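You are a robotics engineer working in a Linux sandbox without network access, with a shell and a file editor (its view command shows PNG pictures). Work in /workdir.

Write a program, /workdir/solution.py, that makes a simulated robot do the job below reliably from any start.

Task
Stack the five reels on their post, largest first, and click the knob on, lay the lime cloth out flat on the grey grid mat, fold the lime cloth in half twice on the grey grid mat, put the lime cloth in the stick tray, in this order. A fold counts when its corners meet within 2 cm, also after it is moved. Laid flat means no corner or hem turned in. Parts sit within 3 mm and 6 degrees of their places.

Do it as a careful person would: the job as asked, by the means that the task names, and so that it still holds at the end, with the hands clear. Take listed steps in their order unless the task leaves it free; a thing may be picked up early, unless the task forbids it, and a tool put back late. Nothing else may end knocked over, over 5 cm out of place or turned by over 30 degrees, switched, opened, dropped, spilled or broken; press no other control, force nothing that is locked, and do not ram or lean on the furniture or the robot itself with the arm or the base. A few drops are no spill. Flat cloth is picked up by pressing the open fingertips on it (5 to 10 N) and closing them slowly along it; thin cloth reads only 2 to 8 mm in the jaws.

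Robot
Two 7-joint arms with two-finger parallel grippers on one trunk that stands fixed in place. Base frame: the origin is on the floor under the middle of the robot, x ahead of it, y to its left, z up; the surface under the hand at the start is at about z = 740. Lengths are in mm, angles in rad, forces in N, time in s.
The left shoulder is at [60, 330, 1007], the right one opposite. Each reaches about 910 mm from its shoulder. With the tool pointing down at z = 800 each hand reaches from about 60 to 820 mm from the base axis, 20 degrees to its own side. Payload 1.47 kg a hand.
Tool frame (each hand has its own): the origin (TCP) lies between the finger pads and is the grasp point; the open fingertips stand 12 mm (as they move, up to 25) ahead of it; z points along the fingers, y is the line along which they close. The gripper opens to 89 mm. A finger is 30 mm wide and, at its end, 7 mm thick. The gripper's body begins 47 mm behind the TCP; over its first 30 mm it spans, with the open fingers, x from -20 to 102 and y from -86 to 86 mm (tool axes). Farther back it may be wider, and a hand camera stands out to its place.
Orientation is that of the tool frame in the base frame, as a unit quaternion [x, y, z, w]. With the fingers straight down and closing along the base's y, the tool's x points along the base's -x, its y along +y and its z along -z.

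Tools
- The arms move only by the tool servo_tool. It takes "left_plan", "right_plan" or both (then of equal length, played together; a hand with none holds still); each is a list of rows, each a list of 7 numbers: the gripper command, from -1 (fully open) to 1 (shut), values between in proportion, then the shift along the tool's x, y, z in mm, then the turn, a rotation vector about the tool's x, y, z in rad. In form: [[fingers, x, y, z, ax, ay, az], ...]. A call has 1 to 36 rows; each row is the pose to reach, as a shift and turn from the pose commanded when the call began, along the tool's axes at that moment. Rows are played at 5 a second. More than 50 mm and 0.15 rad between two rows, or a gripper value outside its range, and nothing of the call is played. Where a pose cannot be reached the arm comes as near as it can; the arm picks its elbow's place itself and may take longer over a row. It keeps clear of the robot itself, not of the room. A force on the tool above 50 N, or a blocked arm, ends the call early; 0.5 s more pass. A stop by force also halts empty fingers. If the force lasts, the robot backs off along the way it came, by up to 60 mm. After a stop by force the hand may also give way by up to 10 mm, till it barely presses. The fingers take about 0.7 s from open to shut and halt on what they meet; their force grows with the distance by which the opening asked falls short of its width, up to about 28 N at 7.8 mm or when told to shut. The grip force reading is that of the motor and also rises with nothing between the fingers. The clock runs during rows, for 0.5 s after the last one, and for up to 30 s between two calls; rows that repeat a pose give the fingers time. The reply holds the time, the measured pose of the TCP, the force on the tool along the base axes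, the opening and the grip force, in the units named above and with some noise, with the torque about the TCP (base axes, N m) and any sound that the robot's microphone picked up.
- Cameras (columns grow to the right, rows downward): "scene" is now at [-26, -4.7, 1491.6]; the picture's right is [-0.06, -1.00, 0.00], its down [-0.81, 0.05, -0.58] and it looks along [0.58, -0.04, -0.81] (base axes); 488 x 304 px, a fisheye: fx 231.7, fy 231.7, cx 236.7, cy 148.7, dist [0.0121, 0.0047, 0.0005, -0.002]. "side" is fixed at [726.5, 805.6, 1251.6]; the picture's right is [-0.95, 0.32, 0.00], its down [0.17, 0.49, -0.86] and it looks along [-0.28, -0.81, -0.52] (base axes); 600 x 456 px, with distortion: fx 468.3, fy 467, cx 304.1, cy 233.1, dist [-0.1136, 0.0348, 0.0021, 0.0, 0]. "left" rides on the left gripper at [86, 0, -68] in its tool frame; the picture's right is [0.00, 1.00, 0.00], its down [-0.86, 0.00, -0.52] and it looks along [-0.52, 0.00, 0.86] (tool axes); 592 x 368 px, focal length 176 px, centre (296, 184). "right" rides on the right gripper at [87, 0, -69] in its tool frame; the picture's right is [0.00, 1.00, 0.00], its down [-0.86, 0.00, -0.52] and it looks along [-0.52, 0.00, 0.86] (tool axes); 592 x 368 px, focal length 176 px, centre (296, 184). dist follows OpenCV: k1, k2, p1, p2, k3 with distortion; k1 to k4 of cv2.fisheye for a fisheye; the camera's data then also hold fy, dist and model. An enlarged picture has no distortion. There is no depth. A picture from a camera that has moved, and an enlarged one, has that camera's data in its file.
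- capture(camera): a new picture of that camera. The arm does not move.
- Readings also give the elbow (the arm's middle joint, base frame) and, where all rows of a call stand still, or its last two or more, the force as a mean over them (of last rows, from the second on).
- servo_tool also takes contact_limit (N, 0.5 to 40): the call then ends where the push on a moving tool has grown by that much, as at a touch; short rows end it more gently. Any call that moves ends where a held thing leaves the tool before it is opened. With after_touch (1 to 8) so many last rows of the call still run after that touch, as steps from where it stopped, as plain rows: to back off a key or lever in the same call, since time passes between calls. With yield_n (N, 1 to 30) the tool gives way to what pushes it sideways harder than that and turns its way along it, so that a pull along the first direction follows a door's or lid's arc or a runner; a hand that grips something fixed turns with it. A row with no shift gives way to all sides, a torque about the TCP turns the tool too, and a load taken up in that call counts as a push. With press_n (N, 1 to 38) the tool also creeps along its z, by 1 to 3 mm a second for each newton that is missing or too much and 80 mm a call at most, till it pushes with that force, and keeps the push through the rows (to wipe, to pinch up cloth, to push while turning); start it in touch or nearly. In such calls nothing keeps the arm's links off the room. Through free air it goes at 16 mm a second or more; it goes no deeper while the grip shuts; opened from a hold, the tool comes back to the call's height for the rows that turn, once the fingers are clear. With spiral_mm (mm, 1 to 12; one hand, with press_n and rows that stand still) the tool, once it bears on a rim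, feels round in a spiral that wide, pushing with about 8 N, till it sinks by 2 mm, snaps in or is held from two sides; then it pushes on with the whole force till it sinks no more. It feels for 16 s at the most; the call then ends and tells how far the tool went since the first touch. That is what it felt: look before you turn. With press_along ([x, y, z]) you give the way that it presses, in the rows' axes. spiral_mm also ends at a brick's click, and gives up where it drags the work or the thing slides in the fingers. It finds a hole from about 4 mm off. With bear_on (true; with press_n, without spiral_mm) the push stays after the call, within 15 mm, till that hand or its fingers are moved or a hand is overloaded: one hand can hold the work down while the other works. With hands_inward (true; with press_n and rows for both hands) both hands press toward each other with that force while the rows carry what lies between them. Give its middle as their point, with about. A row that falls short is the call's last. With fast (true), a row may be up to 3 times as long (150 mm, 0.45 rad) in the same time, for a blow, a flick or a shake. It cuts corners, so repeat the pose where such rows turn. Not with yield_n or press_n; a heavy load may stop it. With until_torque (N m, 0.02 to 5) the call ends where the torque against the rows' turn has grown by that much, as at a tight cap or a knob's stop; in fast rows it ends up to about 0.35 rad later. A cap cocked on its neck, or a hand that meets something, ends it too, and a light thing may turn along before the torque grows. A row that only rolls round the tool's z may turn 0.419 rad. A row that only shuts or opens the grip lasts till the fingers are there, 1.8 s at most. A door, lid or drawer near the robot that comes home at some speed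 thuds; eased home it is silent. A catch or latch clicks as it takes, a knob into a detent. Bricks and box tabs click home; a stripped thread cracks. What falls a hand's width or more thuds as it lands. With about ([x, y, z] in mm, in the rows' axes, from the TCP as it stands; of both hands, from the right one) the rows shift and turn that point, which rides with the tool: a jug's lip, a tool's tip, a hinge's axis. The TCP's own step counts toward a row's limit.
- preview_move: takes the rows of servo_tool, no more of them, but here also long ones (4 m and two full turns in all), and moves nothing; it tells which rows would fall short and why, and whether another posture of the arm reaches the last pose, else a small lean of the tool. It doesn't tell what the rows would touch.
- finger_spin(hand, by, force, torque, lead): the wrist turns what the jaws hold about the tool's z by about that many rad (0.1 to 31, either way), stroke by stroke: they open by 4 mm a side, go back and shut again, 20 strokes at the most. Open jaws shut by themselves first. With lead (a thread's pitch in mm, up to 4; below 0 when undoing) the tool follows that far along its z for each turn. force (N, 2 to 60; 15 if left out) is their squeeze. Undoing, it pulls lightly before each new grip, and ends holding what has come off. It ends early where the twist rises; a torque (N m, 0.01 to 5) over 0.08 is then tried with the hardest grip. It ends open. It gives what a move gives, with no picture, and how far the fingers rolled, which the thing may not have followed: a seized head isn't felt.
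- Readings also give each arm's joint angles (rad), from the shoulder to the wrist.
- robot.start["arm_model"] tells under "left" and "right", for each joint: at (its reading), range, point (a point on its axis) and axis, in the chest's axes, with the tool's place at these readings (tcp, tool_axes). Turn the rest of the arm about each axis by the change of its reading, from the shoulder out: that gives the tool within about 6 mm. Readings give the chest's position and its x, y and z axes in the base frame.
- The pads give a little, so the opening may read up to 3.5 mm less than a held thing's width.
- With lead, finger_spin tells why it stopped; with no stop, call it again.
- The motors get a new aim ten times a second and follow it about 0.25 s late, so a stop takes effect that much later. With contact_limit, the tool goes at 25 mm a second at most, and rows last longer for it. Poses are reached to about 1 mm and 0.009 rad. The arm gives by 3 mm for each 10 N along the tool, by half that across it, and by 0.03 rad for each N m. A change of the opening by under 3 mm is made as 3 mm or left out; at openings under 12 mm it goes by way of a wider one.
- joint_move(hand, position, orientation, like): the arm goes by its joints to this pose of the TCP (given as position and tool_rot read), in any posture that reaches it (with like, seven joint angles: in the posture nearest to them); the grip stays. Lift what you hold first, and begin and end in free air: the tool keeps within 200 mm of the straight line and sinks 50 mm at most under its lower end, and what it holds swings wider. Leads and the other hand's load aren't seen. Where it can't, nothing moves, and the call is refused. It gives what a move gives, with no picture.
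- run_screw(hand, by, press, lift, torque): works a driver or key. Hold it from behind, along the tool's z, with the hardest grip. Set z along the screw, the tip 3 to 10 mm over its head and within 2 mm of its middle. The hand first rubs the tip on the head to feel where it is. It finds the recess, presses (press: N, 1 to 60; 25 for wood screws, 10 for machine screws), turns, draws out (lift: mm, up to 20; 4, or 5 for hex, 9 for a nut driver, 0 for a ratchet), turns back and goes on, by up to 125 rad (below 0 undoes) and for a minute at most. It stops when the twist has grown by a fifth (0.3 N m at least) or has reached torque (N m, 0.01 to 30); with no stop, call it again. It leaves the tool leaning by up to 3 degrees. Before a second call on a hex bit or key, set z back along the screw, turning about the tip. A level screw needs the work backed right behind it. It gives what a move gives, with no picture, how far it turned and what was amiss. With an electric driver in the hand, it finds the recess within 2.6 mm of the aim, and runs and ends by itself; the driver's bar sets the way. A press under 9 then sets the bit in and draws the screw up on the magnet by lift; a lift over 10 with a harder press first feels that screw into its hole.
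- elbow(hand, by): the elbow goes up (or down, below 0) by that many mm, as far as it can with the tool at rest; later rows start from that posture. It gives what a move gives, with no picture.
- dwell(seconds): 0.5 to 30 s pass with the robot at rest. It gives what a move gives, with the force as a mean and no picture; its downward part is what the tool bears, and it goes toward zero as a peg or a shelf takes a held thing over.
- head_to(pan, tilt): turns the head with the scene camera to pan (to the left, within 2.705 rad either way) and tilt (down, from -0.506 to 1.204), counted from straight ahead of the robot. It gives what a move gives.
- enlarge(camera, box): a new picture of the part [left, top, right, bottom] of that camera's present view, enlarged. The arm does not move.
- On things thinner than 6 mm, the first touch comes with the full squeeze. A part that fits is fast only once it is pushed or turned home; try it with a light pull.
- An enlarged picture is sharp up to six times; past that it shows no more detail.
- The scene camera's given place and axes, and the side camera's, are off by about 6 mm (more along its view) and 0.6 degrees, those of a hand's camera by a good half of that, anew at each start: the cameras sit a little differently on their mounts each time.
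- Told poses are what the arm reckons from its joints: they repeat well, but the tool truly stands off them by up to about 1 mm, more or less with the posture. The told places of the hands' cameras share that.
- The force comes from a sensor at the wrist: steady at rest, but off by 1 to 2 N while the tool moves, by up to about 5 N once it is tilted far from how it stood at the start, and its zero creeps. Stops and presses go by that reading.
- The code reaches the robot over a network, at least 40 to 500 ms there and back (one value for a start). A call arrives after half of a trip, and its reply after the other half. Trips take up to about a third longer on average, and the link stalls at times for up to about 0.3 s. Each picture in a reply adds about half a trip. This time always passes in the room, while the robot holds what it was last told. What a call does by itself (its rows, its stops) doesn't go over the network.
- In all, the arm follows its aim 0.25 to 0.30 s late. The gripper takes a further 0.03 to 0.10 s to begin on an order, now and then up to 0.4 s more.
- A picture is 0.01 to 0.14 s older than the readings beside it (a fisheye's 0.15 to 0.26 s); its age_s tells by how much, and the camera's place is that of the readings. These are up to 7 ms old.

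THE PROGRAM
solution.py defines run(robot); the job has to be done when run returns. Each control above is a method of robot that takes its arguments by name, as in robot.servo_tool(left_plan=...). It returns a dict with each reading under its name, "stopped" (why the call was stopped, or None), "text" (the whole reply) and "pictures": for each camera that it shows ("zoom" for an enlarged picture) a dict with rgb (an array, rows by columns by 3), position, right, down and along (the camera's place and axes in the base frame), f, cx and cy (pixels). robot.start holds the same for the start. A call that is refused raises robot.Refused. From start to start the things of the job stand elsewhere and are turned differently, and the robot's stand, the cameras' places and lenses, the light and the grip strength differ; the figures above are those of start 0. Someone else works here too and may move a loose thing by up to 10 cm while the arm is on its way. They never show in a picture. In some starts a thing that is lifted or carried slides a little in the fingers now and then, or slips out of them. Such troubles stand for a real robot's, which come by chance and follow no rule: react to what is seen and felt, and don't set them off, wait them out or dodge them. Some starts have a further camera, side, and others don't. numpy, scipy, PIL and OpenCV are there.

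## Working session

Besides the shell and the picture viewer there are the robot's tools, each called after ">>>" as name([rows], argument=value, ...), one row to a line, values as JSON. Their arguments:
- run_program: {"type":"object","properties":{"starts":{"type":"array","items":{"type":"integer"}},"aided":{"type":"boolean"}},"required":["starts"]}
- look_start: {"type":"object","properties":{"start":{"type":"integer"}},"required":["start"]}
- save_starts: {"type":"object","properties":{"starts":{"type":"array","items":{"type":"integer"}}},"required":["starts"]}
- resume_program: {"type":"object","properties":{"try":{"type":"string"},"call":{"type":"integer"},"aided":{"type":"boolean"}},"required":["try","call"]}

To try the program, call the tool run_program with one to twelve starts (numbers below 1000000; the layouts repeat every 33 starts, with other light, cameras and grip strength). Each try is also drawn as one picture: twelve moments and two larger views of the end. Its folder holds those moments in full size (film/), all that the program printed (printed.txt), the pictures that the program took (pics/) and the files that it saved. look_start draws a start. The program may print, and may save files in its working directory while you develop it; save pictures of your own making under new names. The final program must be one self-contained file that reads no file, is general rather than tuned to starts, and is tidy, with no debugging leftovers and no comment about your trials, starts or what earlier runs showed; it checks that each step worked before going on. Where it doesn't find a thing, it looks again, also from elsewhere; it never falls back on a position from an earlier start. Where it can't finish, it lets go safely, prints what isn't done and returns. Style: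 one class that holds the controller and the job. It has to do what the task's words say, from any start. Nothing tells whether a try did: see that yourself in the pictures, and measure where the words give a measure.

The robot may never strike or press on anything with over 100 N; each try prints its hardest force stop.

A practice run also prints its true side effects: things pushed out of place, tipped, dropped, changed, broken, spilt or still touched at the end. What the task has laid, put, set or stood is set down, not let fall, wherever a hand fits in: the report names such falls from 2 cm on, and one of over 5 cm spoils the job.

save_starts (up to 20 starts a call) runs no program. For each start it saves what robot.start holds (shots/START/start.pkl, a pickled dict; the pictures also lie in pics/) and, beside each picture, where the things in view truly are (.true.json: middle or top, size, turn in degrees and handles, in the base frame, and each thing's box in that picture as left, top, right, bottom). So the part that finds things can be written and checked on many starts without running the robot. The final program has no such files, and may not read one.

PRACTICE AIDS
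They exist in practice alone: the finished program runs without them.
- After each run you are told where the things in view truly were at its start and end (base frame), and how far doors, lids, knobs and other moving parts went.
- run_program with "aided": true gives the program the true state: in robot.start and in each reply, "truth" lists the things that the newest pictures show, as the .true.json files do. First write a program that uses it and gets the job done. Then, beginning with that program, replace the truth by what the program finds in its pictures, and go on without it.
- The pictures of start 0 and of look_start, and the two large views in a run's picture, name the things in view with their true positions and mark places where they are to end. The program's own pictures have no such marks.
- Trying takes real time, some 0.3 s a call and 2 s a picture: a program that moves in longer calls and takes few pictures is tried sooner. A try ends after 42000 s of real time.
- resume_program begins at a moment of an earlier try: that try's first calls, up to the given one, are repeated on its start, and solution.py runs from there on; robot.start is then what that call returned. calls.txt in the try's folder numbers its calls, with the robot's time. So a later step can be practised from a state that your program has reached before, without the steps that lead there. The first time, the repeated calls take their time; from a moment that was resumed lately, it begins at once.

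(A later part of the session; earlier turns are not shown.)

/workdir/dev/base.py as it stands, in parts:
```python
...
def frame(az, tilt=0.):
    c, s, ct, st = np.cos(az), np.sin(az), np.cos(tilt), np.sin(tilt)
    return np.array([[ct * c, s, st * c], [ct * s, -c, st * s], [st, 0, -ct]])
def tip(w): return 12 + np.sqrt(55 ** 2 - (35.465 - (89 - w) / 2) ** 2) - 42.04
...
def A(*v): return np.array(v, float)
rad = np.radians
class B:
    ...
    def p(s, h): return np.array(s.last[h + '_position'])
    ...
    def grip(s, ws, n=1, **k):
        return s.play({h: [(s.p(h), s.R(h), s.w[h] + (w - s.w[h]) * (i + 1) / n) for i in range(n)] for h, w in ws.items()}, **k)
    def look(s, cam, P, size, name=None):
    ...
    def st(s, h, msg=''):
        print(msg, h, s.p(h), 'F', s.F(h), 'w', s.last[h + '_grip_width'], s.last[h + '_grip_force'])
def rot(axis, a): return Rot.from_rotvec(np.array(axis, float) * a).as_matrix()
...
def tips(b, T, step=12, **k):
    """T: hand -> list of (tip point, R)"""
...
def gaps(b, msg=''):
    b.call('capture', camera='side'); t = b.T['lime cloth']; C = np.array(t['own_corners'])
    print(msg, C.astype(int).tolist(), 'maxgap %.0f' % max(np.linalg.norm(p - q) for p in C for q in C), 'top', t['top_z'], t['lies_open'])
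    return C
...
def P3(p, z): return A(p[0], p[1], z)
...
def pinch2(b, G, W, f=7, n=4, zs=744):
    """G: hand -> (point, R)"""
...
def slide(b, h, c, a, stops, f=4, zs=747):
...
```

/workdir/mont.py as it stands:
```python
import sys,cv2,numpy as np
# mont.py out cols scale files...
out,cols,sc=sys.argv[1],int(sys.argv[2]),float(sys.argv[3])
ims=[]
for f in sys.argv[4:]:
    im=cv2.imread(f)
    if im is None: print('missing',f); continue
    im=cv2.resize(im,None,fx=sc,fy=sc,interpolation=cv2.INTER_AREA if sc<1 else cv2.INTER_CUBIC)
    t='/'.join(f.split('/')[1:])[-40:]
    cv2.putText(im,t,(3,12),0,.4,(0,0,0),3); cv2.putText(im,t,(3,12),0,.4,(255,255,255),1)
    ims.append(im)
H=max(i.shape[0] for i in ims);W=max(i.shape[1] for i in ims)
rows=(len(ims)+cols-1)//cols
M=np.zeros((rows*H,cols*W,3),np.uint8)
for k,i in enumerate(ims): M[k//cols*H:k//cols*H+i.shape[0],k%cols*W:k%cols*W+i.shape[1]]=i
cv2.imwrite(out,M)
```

>>> run_program(starts=[9,2,0,4], aided=true)

```text
start 9: the program ran to its end; ended at 114 s after 59 calls; force stops 0; side effects: none; picture: runs/032_start9/film.png
truly, at the start (base frame, mm): ribbon post middle [397.0, 255.0, 794.0], turned -34.0 degrees; purple satin reel middle [553.0, -371.0, 748.0], turned 69.0 degrees; orange satin reel middle [419.0, 4.0, 748.0], turned 179.0 degrees; red satin reel middle [310.0, -262.0, 748.0], turned -68.0 degrees; teal satin reel middle [595.0, 181.0, 748.0], turned -41.0 degrees; pink satin reel middle [894.0, -367.0, 748.0], turned 137.0 degrees; post knob middle [711.0, -328.0, 750.0], turned -4.0 degrees; lime cloth middle [724.0, -100.0, 742.0], its own corners [[547.0, 34.0, 743.0], [590.0, -266.0, 743.0], [891.0, -228.0, 741.0], [848.0, 71.0, 745.0]], 100% lying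 open; grey grid mat top [685.0, -105.0, 742.0], turned 90.0 degrees; stick tray top [765.0, 238.0, 744.0], turned -95.0 degrees; stick tray middle [765.0, 238.0, 752.0], turned -95.0 degrees; yellow painting t-shirt middle [640.0, -719.0, 765.0], its own corners (two of the hem, then the upper outer ends) [[630.0, -742.0, 741.0], [624.0, -719.0, 793.0], [590.0, -803.0, 741.0], [600.0, -623.0, 741.0]], the middle of its top edge [767.0, -780.0, 747.0], 21% lying open; red tape gun middle [516.0, 544.0, 769.0], turned 10.0 degrees; shipping label middle [752.0, 525.0, 815.0], turned -90.0 degrees
truly, at the end (base frame, mm): ribbon post middle [397.0, 255.0, 794.0], turned -34.0 degrees; purple satin reel middle [553.0, -371.0, 748.0], turned 69.0 degrees; orange satin reel middle [419.0, 4.0, 748.0], turned 179.0 degrees; red satin reel middle [310.0, -262.0, 748.0], turned -68.0 degrees; teal satin reel middle [595.0, 181.0, 748.0], turned -41.0 degrees; pink satin reel middle [894.0, -367.0, 748.0], turned 137.0 degrees; post knob middle [711.0, -328.0, 750.0], turned -4.0 degrees; lime cloth middle [595.0, -28.0, 747.0], its own corners [[526.0, 43.0, 743.0], [515.0, 41.0, 745.0], [511.0, 37.0, 744.0], [519.0, 26.0, 743.0]], 28% lying open; grey grid mat top [685.0, -105.0, 742.0], turned 90.0 degrees; stick tray top [765.0, 238.0, 744.0], turned -95.0 degrees; red tape gun middle [516.0, 544.0, 769.0], turned 10.0 degrees; shipping label middle [752.0, 525.0, 815.0], turned -90.0 degrees
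 [[547, 34, 743], [590, -266, 743], [891, -228, 741], [848, 71, 745]] maxgap 432 top 745.0 1.0
-3 0 10 2 50
squared [[505, 63, 743], [520, -240, 743], [820, -231, 743], [807, 69, 745]] maxgap 431 top 745.0 1.0
press right [ 670.3 -211.6  767.3] F [-1.7 -0.2  7.4] w 40.9 1.4
press left [655.7  40.  768.4] F [-1.   1.2  6.5] w 40.9 0.8
shut right [ 671.4 -211.7  767.8] F [-1.6 -0.8  7.2] w 2.1 23.7
shut left [655.9  39.9 769.5] F [-0.4  0.6  7.6] w 3.8 3.4
up left [495.6  36.7 913.1] F [-0.1 -0.1 -0.1] w 2.1 24.0
up right [ 511.4 -216.5  913.4] F [ 0.   0.  -0.1] w 2.1 24.0
up [[477, 64, 753], [493, -238, 755], [502, -241, 752], [487, 58, 756]] maxgap 306 top 903.0 0.1
fold1 [[513, 61, 743], [530, -241, 743], [532, -242, 743], [527, 60, 743]] maxgap 304 top 757.0 0.52
top longer by 13.95432265366878 1.9622749190480404
turned [[813, 58, 743], [510, 51, 743], [509, 49, 743], [811, 45, 743]] maxgap 304 top 758.0 0.53
press right [663.  -80.5 767.1] F [-0.8 -1.3  7.1] w 50.4 0.5
press left [661.4  42.6 768.2] F [-1.1  1.7  7.9] w 50.4 1.5
shut right [663.7 -79.9 769.5] F [ 0.3 -0.1  7.8] w 4.9 3.6
shut left [661.7  41.8 770. ] F [-0.5 -0.4  7.3] w 5.6 4.5
shut [[799, 49, 744], [530, 48, 743], [533, 50, 743], [792, 39, 743]] maxgap 269 top 768.0 0.45
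up left [503.5  41.  910.2] F [-0.1  0.3  0.1] w 5.2 4.5
up right [505.2 -79.9 908.9] F [-0.1  0.  -0.2] w 2.8 23.5
up [[508, 43, 747], [485, 31, 753], [486, 30, 747], [497, 29, 749]] maxgap 27 top 903.0 0.08
fold2 [[526, 43, 743], [515, 41, 745], [511, 37, 744], [519, 26, 743]] maxgap 18 top 771.0 0.28
353.4539659023285

start 2: the program ran to its end; ended at 108 s after 59 calls; force stops 0; side effects: none; picture: runs/032_start2/film.png
truly, at the start (base frame, mm): ribbon post middle [384.0, -170.0, 794.0], turned -32.0 degrees; purple satin reel middle [307.0, -349.0, 748.0], turned 108.0 degrees; orange satin reel middle [490.0, 60.0, 748.0], turned -114.0 degrees; red satin reel middle [589.0, -554.0, 748.0], turned -48.0 degrees; teal satin reel middle [443.0, 199.0, 748.0], turned 90.0 degrees; pink satin reel middle [457.0, -470.0, 748.0], turned -68.0 degrees; post knob middle [522.0, -535.0, 750.0], turned -54.0 degrees; lime cloth middle [649.0, -202.0, 742.0], its own corners [[432.0, -159.0, 743.0], [601.0, -410.0, 741.0], [856.0, -245.0, 741.0], [687.0, 5.0, 744.0]], 100% lying open; grey grid mat top [635.0, -205.0, 742.0], turned 90.0 degrees; stick tray top [724.0, 145.0, 744.0], turned -87.0 degrees; stick tray middle [724.0, 145.0, 752.0], turned -87.0 degrees; red tape gun middle [466.0, 444.0, 769.0], turned 10.0 degrees; shipping label middle [702.0, 425.0, 815.0], turned -90.0 degrees
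truly, at the end (base frame, mm): ribbon post middle [384.0, -170.0, 794.0], turned -32.0 degrees; purple satin reel middle [307.0, -349.0, 748.0], turned 108.0 degrees; orange satin reel middle [490.0, 60.0, 748.0], turned -114.0 degrees; red satin reel middle [589.0, -554.0, 748.0], turned -48.0 degrees; teal satin reel middle [443.0, 199.0, 748.0], turned 90.0 degrees; pink satin reel middle [457.0, -470.0, 748.0], turned -68.0 degrees; post knob middle [522.0, -535.0, 750.0], turned -54.0 degrees; lime cloth middle [532.0, -121.0, 755.0], its own corners [[466.0, -42.0, 743.0], [474.0, -59.0, 744.0], [473.0, -162.0, 743.0], [483.0, -170.0, 745.0]], 27% lying open; grey grid mat top [635.0, -205.0, 742.0], turned 90.0 degrees; stick tray top [724.0, 145.0, 744.0], turned -87.0 degrees; red tape gun middle [466.0, 444.0, 769.0], turned 10.0 degrees; shipping label middle [702.0, 425.0, 815.0], turned -90.0 degrees; brown shipping carton right bottom flap middle [412.0, 635.0, 745.0], turned to -0.0 degrees (shut 90.0, open 0.0); label feeder middle [728.0, 425.0, 777.0], turned -90.0 degrees; brown shipping carton back bottom flap middle [408.0, 670.0, 752.0], turned to 0.0 degrees (shut 90.0, open 0.0); brown shipping carton back wall middle [502.0, 670.0, 752.0], turned to 178.0 degrees (shut 90.0, open 0.0)
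truly, parts that move: brown shipping carton right bottom flap turns from 90 (shut) to 0 (open) degrees: -0 at the start, -0 to -0 on the way, -0 at the end; brown shipping carton back bottom flap turns from 90 (shut) to 0 (open) degrees: 0 at the start, 0 to 0 on the way, 0 at the end; brown shipping carton back wall turns from 90 (shut) to 0 (open) degrees: 178 at the start, 178 to 178 on the way, 178 at the end
 [[432, -159, 743], [601, -410, 741], [856, -245, 741], [687, 5, 744]] maxgap 433 top 744.0 1.0
-6 -3 10 -2 50
squared [[447, -48, 743], [477, -346, 743], [774, -323, 743], [746, -24, 745]] maxgap 427 top 745.0 1.0
press right [ 620.9 -311.2  767.6] F [-1.7 -0.6  7.6] w 40.0 1.2
press left [593.3 -62.3 768.3] F [-0.8  0.8  5.9] w 40.0 0.4
shut right [ 622.1 -309.9  768.4] F [-0.3  1.   6.8] w 3.2 3.0
shut left [593.2 -63.7 769.4] F [-1.  -0.7  7.1] w 1.9 28.0
up left [441.5 -75.  913.9] F [ 0.7 -0.1 -0.7] w 1.9 28.2
up right [ 468.3 -322.   912.2] F [ 0.3  0.  -0.1] w 1.9 28.0
up [[422, -38, 770], [448, -339, 754], [471, -354, 752], [462, -53, 745]] maxgap 320 top 901.0 0.14
fold1 [[467, -39, 743], [486, -339, 743], [519, -351, 743], [504, -55, 743]] maxgap 316 top 758.0 0.49
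top longer by 36.028670846443944 32.262981239655495
turned [[771, -24, 743], [468, -24, 743], [461, -90, 743], [754, -59, 743]] maxgap 317 top 756.0 0.49
press right [ 620.6 -180.8  766.4] F [-2.5 -1.4  8.2] w 50.9 2.1
press left [608.6 -83.3 768.5] F [-0.8  1.4  6.9] w 50.4 0.6
shut right [ 620.5 -180.3  768.3] F [-2.1 -1.1  7.7] w 1.6 27.5
shut left [609.3 -85.2 770.8] F [-1.7  0.1  8.9] w 10.9 25.4
shut [[747, -16, 742], [488, -28, 743], [482, -91, 743], [738, -55, 743]] maxgap 275 top 767.0 0.42
up left [448.7 -92.2 909. ] F [ 1.  -1.2 -0.2] w 10.4 23.5
up right [ 460.1 -189.8  909. ] F [ 0.3  0.8 -0.2] w 1.6 28.1
up [[447, -48, 743], [444, -60, 761], [472, -164, 743], [484, -173, 743]] maxgap 130 top 902.0 0.13
fold2 [[466, -42, 743], [474, -59, 744], [473, -162, 743], [483, -170, 745]] maxgap 129 top 779.0 0.27
297.2353937625885

start 0: the program ran to its end; ended at 118 s after 59 calls; force stops 0; side effects: none; picture: runs/032_start0/film.png
truly, at the start (base frame, mm): ribbon post middle [324.0, 98.0, 794.0], turned 93.0 degrees; purple satin reel middle [602.0, -403.0, 748.0], turned -164.0 degrees; orange satin reel middle [531.0, 229.0, 748.0], turned 4.0 degrees; red satin reel middle [585.0, -292.0, 748.0], turned 173.0 degrees; teal satin reel middle [460.0, 216.0, 748.0], turned -11.0 degrees; pink satin reel middle [362.0, -7.0, 748.0], turned -25.0 degrees; post knob middle [659.0, -323.0, 750.0], turned 85.0 degrees; lime cloth middle [669.0, -48.0, 742.0], its own corners [[505.0, 102.0, 743.0], [520.0, -200.0, 743.0], [823.0, -191.0, 743.0], [808.0, 111.0, 745.0]], 100% lying open; grey grid mat top [635.0, -55.0, 742.0], turned 90.0 degrees; stick tray top [735.0, 290.0, 744.0], turned -85.0 degrees; stick tray middle [735.0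, 290.0, 752.0], turned -85.0 degrees
truly, at the end (base frame, mm): ribbon post middle [324.0, 98.0, 794.0], turned 93.0 degrees; purple satin reel middle [602.0, -403.0, 748.0], turned -164.0 degrees; orange satin reel middle [531.0, 229.0, 748.0], turned 4.0 degrees; red satin reel middle [585.0, -292.0, 748.0], turned 173.0 degrees; teal satin reel middle [460.0, 216.0, 748.0], turned -11.0 degrees; pink satin reel middle [362.0, -7.0, 748.0], turned -25.0 degrees; post knob middle [659.0, -323.0, 750.0], turned 85.0 degrees; lime cloth middle [547.0, -31.0, 752.0], its own corners [[517.0, 52.0, 743.0], [479.0, 54.0, 743.0], [507.0, -10.0, 743.0], [525.0, -24.0, 743.0]], 25% lying open; grey grid mat top [635.0, -55.0, 742.0], turned 90.0 degrees; stick tray top [735.0, 290.0, 744.0], turned -85.0 degrees; red tape gun middle [466.0, 594.0, 769.0], turned 10.0 degrees; stick tray middle [735.0, 290.0, 752.0], turned -85.0 degrees; shipping label middle [702.0, 575.0, 815.0], turned -90.0 degrees
 [[505, 102, 743], [520, -200, 743], [823, -191, 743], [808, 111, 745]] maxgap 432 top 745.0 1.0
-5 -2 6 2 44
squared [[458, 114, 743], [465, -189, 743], [767, -185, 743], [759, 114, 745]] maxgap 430 top 745.0 1.0
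press right [ 615.2 -162.6  767.7] F [-0.8 -0.8  7.4] w 39.9 0.9
press left [605.1  85.4 767.6] F [-1.6  0.8  6.8] w 40.2 0.8
shut right [ 615.4 -162.4  768.2] F [0.3 0.5 7. ] w 2.1 27.6
shut left [605.3  84.4 768.1] F [-0.7  0.3  8.1] w 3.5 3.2
up left [449.3  85.  912.2] F [ 0.2 -0.8  0. ] w 1.8 28.5
up right [ 459.2 -162.9  913.7] F [0.1 0.9 0.4] w 2.1 27.8
up [[435, 126, 779], [450, -176, 755], [462, -191, 752], [473, 103, 767]] maxgap 319 top 903.0 0.15
fold1 [[480, 121, 743], [476, -182, 743], [481, -190, 743], [513, 92, 743]] maxgap 311 top 765.0 0.51
top longer by 34.71893750608623 5.481937500960983
turned [[769, 71, 743], [466, 49, 743], [459, 43, 743], [744, 43, 743]] maxgap 311 top 772.0 0.51
press right [616.3 -80.1 768. ] F [-0.8 -1.7  7.3] w 44.4 1.4
press left [603.   36.8 768.5] F [-1.6  0.9  7.8] w 44.4 0.8
shut right [617.2 -78.6 768.9] F [-0.3 -0.5  7.8] w 4.5 3.4
shut left [603.5  36.5 769.6] F [0.8 0.2 6.7] w 4.5 3.2
shut [[753, 75, 743], [489, 56, 743], [481, 50, 743], [730, 47, 743]] maxgap 273 top 766.0 0.46
up left [446.4  31.3 911.8] F [ 0.3  0.2 -0.4] w 2.1 27.7
up right [460.7 -84.7 912.6] F [ 0.1 -0.3  0.5] w 2.4 27.7
up [[482, 50, 743], [425, 53, 774], [508, -2, 743], [505, -22, 743]] maxgap 114 top 903.0 0.14
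fold2 [[517, 52, 743], [479, 54, 743], [507, -10, 743], [525, -24, 743]] maxgap 91 top 775.0 0.25
349.6219160556793

start 4: the program ran to its end; ended at 109 s after 59 calls; force stops 0; side effects: none; picture: runs/032_start4/film.png
truly, at the start (base frame, mm): ribbon post middle [370.0, 16.0, 794.0], turned 168.0 degrees; purple satin reel middle [389.0, -351.0, 748.0], turned -113.0 degrees; orange satin reel middle [294.0, 137.0, 748.0], turned 19.0 degrees; red satin reel middle [364.0, -437.0, 748.0], turned -143.0 degrees; teal satin reel middle [494.0, 170.0, 748.0], turned -127.0 degrees; pink satin reel middle [770.0, -414.0, 748.0], turned -111.0 degrees; post knob middle [595.0, -442.0, 750.0], turned -164.0 degrees; lime cloth middle [602.0, -122.0, 742.0], its own corners [[431.0, 20.0, 742.0], [461.0, -281.0, 743.0], [763.0, -258.0, 743.0], [734.0, 43.0, 745.0]], 100% lying open; grey grid mat top [635.0, -155.0, 742.0], turned 90.0 degrees; stick tray top [718.0, 174.0, 744.0], turned -88.0 degrees; stick tray middle [718.0, 174.0, 752.0], turned -88.0 degrees; red tape gun middle [466.0, 494.0, 769.0], turned 10.0 degrees
truly, at the end (base frame, mm): ribbon post middle [370.0, 16.0, 794.0], turned 168.0 degrees; purple satin reel middle [389.0, -351.0, 748.0], turned -113.0 degrees; orange satin reel middle [294.0, 137.0, 748.0], turned 19.0 degrees; red satin reel middle [364.0, -437.0, 748.0], turned -143.0 degrees; teal satin reel middle [494.0, 170.0, 748.0], turned -127.0 degrees; pink satin reel middle [770.0, -414.0, 748.0], turned -111.0 degrees; lime cloth middle [547.0, -71.0, 753.0], its own corners [[519.0, -31.0, 747.0], [476.0, -5.0, 745.0], [462.0, 1.0, 743.0], [476.0, 3.0, 743.0]], 28% lying open; grey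 grid mat top [635.0, -155.0, 742.0], turned 90.0 degrees; stick tray top [718.0, 174.0, 744.0], turned -88.0 degrees; red tape gun middle [466.0, 494.0, 769.0], turned 10.0 degrees; shipping label middle [702.0, 475.0, 815.0], turned -90.0 degrees; label feeder middle [728.0, 475.0, 777.0], turned -90.0 degrees; stick tray middle [718.0, 174.0, 752.0], turned -88.0 degrees
truly, parts that move: brown shipping carton right bottom flap turns from 90 (shut) to 0 (open) degrees: -0 at the start, -0 to -0 on the way, -0 at the end
 [[431, 20, 742], [461, -281, 743], [763, -258, 743], [734, 43, 745]] maxgap 433 top 745.0 1.0
-8 -5 14 -2 50
squared [[453, 16, 743], [463, -285, 743], [767, -278, 743], [752, 23, 745]] maxgap 430 top 745.0 1.0
press right [ 610.6 -257.4  767.1] F [-1.9 -0.4  8.4] w 40.8 0.7
press left [596.   -9.5 768.4] F [-1.4  0.9  7. ] w 39.5 0.2
shut right [ 611.3 -257.5  768. ] F [ 0.1 -0.2  7.4] w 4.5 3.3
shut left [595.8  -9.9 768.9] F [ 0.  -0.6  6.1] w 2.0 28.0
up left [447.2 -11.3 913.8] F [0.4 0.3 0. ] w 2.0 28.0
up right [ 461.4 -261.4  913.4] F [0.5 0.2 0.1] w 2.0 27.8
up [[443, 26, 771], [442, -276, 753], [468, -294, 753], [463, 5, 744]] maxgap 321 top 902.0 0.12
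fold1 [[476, 20, 743], [481, -283, 744], [490, -303, 743], [450, -4, 743]] maxgap 323 top 756.0 0.57
top longer by -27.71669171014383 7.484103104615696
turned [[773, -2, 743], [470, 14, 744], [449, 7, 743], [751, 25, 743]] maxgap 324 top 756.0 0.57
press right [ 612.3 -120.5  767.3] F [-1.4 -1.   7.7] w 50.0 1.0
press left [601.4   8.5 769.4] F [-0.7  1.1  6.8] w 50.5 1.5
shut right [ 613.4 -119.3  769.5] F [0.7 0.2 7.7] w 8.5 9.3
shut left [601.6   7.8 771.7] F [-1.1 -0.1  8.3] w 5.2 5.1
shut [[758, -11, 743], [483, 3, 744], [469, 11, 743], [736, 19, 743]] maxgap 290 top 763.0 0.5
up left [447.5   7.3 909.8] F [ 0.3 -0.3 -0.1] w 2.0 27.7
up right [ 458.9 -120.4  909. ] F [ 0.4  0.9 -0.2] w 2.0 28.5
up [[478, -29, 743], [430, -2, 770], [443, 3, 754], [444, 2, 751]] maxgap 61 top 900.0 0.1
fold2 [[519, -31, 747], [476, -5, 745], [462, 1, 743], [476, 3, 743]] maxgap 65 top 777.0 0.28
339.42935514450073
```

```bash
cd /workdir; python3 mont.py pics/m.png 4 .65 runs/032_start*/v0[2-5]*.png
```

```text
(no output)
```

View /workdir/pics/m.png

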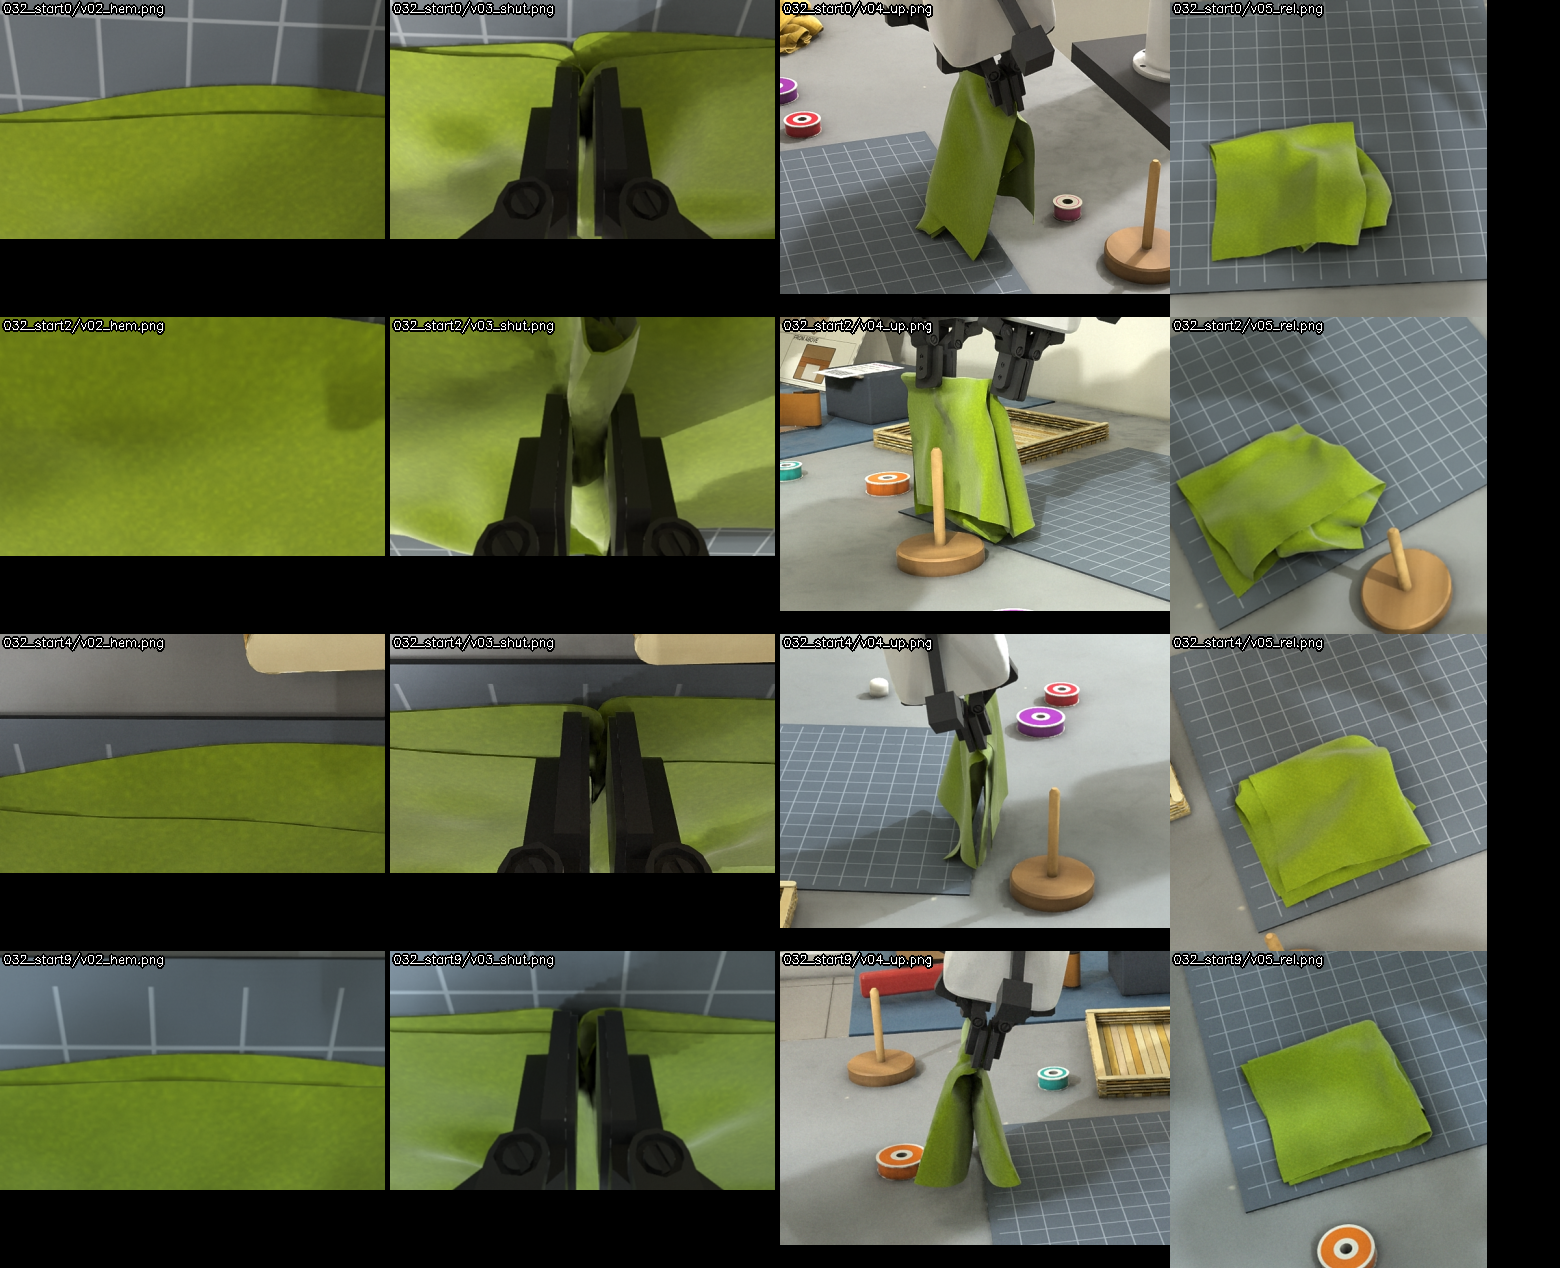

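```bash
cd /workdir
python3 mont.py pics/m.png 4 .65 runs/032_start*/v01*.png
```

```text
(no output)
```

View /workdir/pics/m.png

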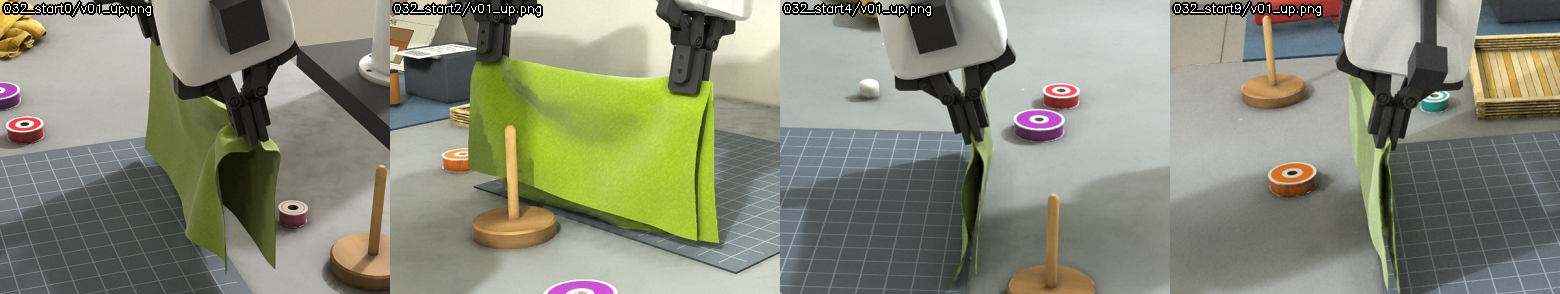

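```bash
cd /workdir
cat > dev/e20.py <<'EOF'
def run(robot):
    b = B(robot); t0 = time.time(); h = 'left'
    C = gaps(b); tray = A(765, 238, 744); mat = A(685, -105, 742)
    c = A(*b.T['lime cloth']['centre'])
    slide(b, h, c, -np.pi / 2 + rad(2), [(A(700, -15, 0), 0)], zs=755, f=3)
    C = gaps(b, 'turned'); c = A(*b.T['lime cloth']['centre']); print(c)
    b.look(h, c, 260, 'turned')
    E = P3(c, 742) + A(0, 76, 0)
    R = rot(A(1, 0, 0), rad(-ROLL)) @ frame(0, rad(4))
    W = D + OUT
    pinch2(b, {h: (E + A(0, OUT - W / 2, 0), R)}, W, f=7, zs=750)
    b.look(h, b.p(h) - Z * 15, 160, 'shut')
    P = b.p(h) + b.R(h)[:, 2] * tip(0)
    def way(*pts): tips(b, {h: [(A(x, y, z), rot(A(1, 0, 0), rad(-t)) @ frame(0, rad(8))) for x, y, z, t in pts]})
    way((P[0], P[1] + 10, 780, 15), (P[0] + 10, P[1] + 40, 742 + H, 30)); b.st(h, 'up')
    b.look('side', [720, 80, 780], 350, 'up'); gaps(b)
    way((tray[0] - 8, tray[1] - 60, 742 + H, 30), (tray[0] - 8, tray[1], 742 + H * .7, 30))
    b.look('side', [750, 170, 780], 350, 'mid'); gaps(b)
    way((tray[0] - 8, tray[1] + 40, 775, 30), (tray[0] - 8, tray[1] + 68, 760, 30))
    b.grip({h: 24}, 1)
    tips(b, {h: [(b.p(h) + b.R(h)[:, 2] * (tip(24) - 80), b.R(h))]}, step=25)
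    gaps(b, 'rel')
    b.look('side', tray, 350, 'rel')
    b.look(h, tray, 300, 'rel')
    print(time.time() - t0)
EOF
(cat dev/base.py; echo "ROLL,D,OUT,H=4,36,8,80"; cat dev/e20.py) > solution.py; python3 -c "
exec(open('dev/base.py').read())
print((rot(A(1,0,0),rad(-30))@frame(0))[:,2].tolist())"
```

```text
[0.0, -0.49999999999999994, -0.8660254037844387]
```

>>> resume_program(try="032_start9", call=59, aided=true)

```text
start 9: the program ran to its end; ended at 154 s after 34 calls; force stops 0; side effects: none; picture: runs/033_start9/film.png
truly, at the start (base frame, mm): ribbon post middle [397.0, 255.0, 794.0], turned -34.0 degrees; purple satin reel middle [553.0, -371.0, 748.0], turned 69.0 degrees; orange satin reel middle [419.0, 4.0, 748.0], turned 179.0 degrees; red satin reel middle [310.0, -262.0, 748.0], turned -68.0 degrees; teal satin reel middle [595.0, 181.0, 748.0], turned -41.0 degrees; pink satin reel middle [894.0, -367.0, 748.0], turned 137.0 degrees; post knob middle [711.0, -328.0, 750.0], turned -4.0 degrees; lime cloth middle [724.0, -100.0, 742.0], its own corners [[547.0, 34.0, 743.0], [590.0, -266.0, 743.0], [891.0, -228.0, 741.0], [848.0, 71.0, 745.0]], 100% lying open; grey grid mat top [685.0, -105.0, 742.0], turned 90.0 degrees; stick tray top [765.0, 238.0, 744.0], turned -95.0 degrees; stick tray middle [765.0, 238.0, 752.0], turned -95.0 degrees; yellow painting t-shirt middle [640.0, -719.0, 765.0], its own corners (two of the hem, then the upper outer ends) [[630.0, -742.0, 741.0], [624.0, -719.0, 793.0], [590.0, -803.0, 741.0], [600.0, -623.0, 741.0]], the middle of its top edge [767.0, -780.0, 747.0], 21% lying open; red tape gun middle [516.0, 544.0, 769.0], turned 10.0 degrees; shipping label middle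 [752.0, 525.0, 815.0], turned -90.0 degrees
truly, at the end (base frame, mm): ribbon post middle [397.0, 255.0, 794.0], turned -34.0 degrees; purple satin reel middle [553.0, -371.0, 748.0], turned 69.0 degrees; orange satin reel middle [419.0, 4.0, 748.0], turned 179.0 degrees; red satin reel middle [310.0, -262.0, 748.0], turned -68.0 degrees; teal satin reel middle [595.0, 181.0, 748.0], turned -41.0 degrees; pink satin reel middle [894.0, -367.0, 748.0], turned 137.0 degrees; post knob middle [711.0, -328.0, 750.0], turned -4.0 degrees; lime cloth middle [765.0, 252.0, 748.0], its own corners [[687.0, 177.0, 745.0], [692.0, 191.0, 748.0], [700.0, 173.0, 748.0], [703.0, 171.0, 747.0]], 27% lying open; grey grid mat top [685.0, -105.0, 742.0], turned 90.0 degrees; stick tray top [765.0, 238.0, 744.0], turned -95.0 degrees; stick tray middle [765.0, 238.0, 752.0], turned -95.0 degrees; shipping label middle [752.0, 525.0, 815.0], turned -90.0 degrees; label feeder middle [778.0, 525.0, 777.0], turned -90.0 degrees; red tape gun middle [516.0, 544.0, 769.0], turned 10.0 degrees; brown shipping carton back top flap middle [646.0, 770.0, 752.0], turned to 0.0 degrees (shut 90.0, open 0.0)
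truly, parts that move: brown shipping carton back top flap turns from 90 (shut) to 0 (open) degrees: 0 at the start, 0 to 0 on the way, 0 at the end
 [[526, 43, 743], [515, 41, 745], [511, 37, 744], [519, 26, 743]] maxgap 18 top 771.0 0.28
off left [ -2.5   0.2 -43. ]
turned [[609, -75, 743], [608, -78, 745], [612, -86, 744], [624, -85, 743]] maxgap 18 top 770.0 0.27
[694. -20. 746.]
press left [693.6  42.5 768.3] F [-2.  1.  4.] w 44.4 0.0
shut left [695.3  41.  770.4] F [ 1.1 -0.6  6.9] w 2.8 24.4
up left [702.   93.  836.9] F [0.  0.4 0.4] w 2.4 23.9
 [[634, -4, 743], [637, 7, 745], [642, -13, 745], [650, -13, 744]] maxgap 24 top 836.0 0.19
 [[681, 141, 757], [688, 152, 754], [695, 140, 767], [698, 139, 766]] maxgap 20 top 819.0 0.2
rel [[687, 177, 745], [692, 191, 748], [700, 173, 748], [703, 171, 747]] maxgap 23 top 776.0 0.27
159.16691613197327
```

```bash
cd /workdir && python3 mont.py pics/m.png 3 .75 runs/033_start*/v0*.png
```

```text
(no output)
```

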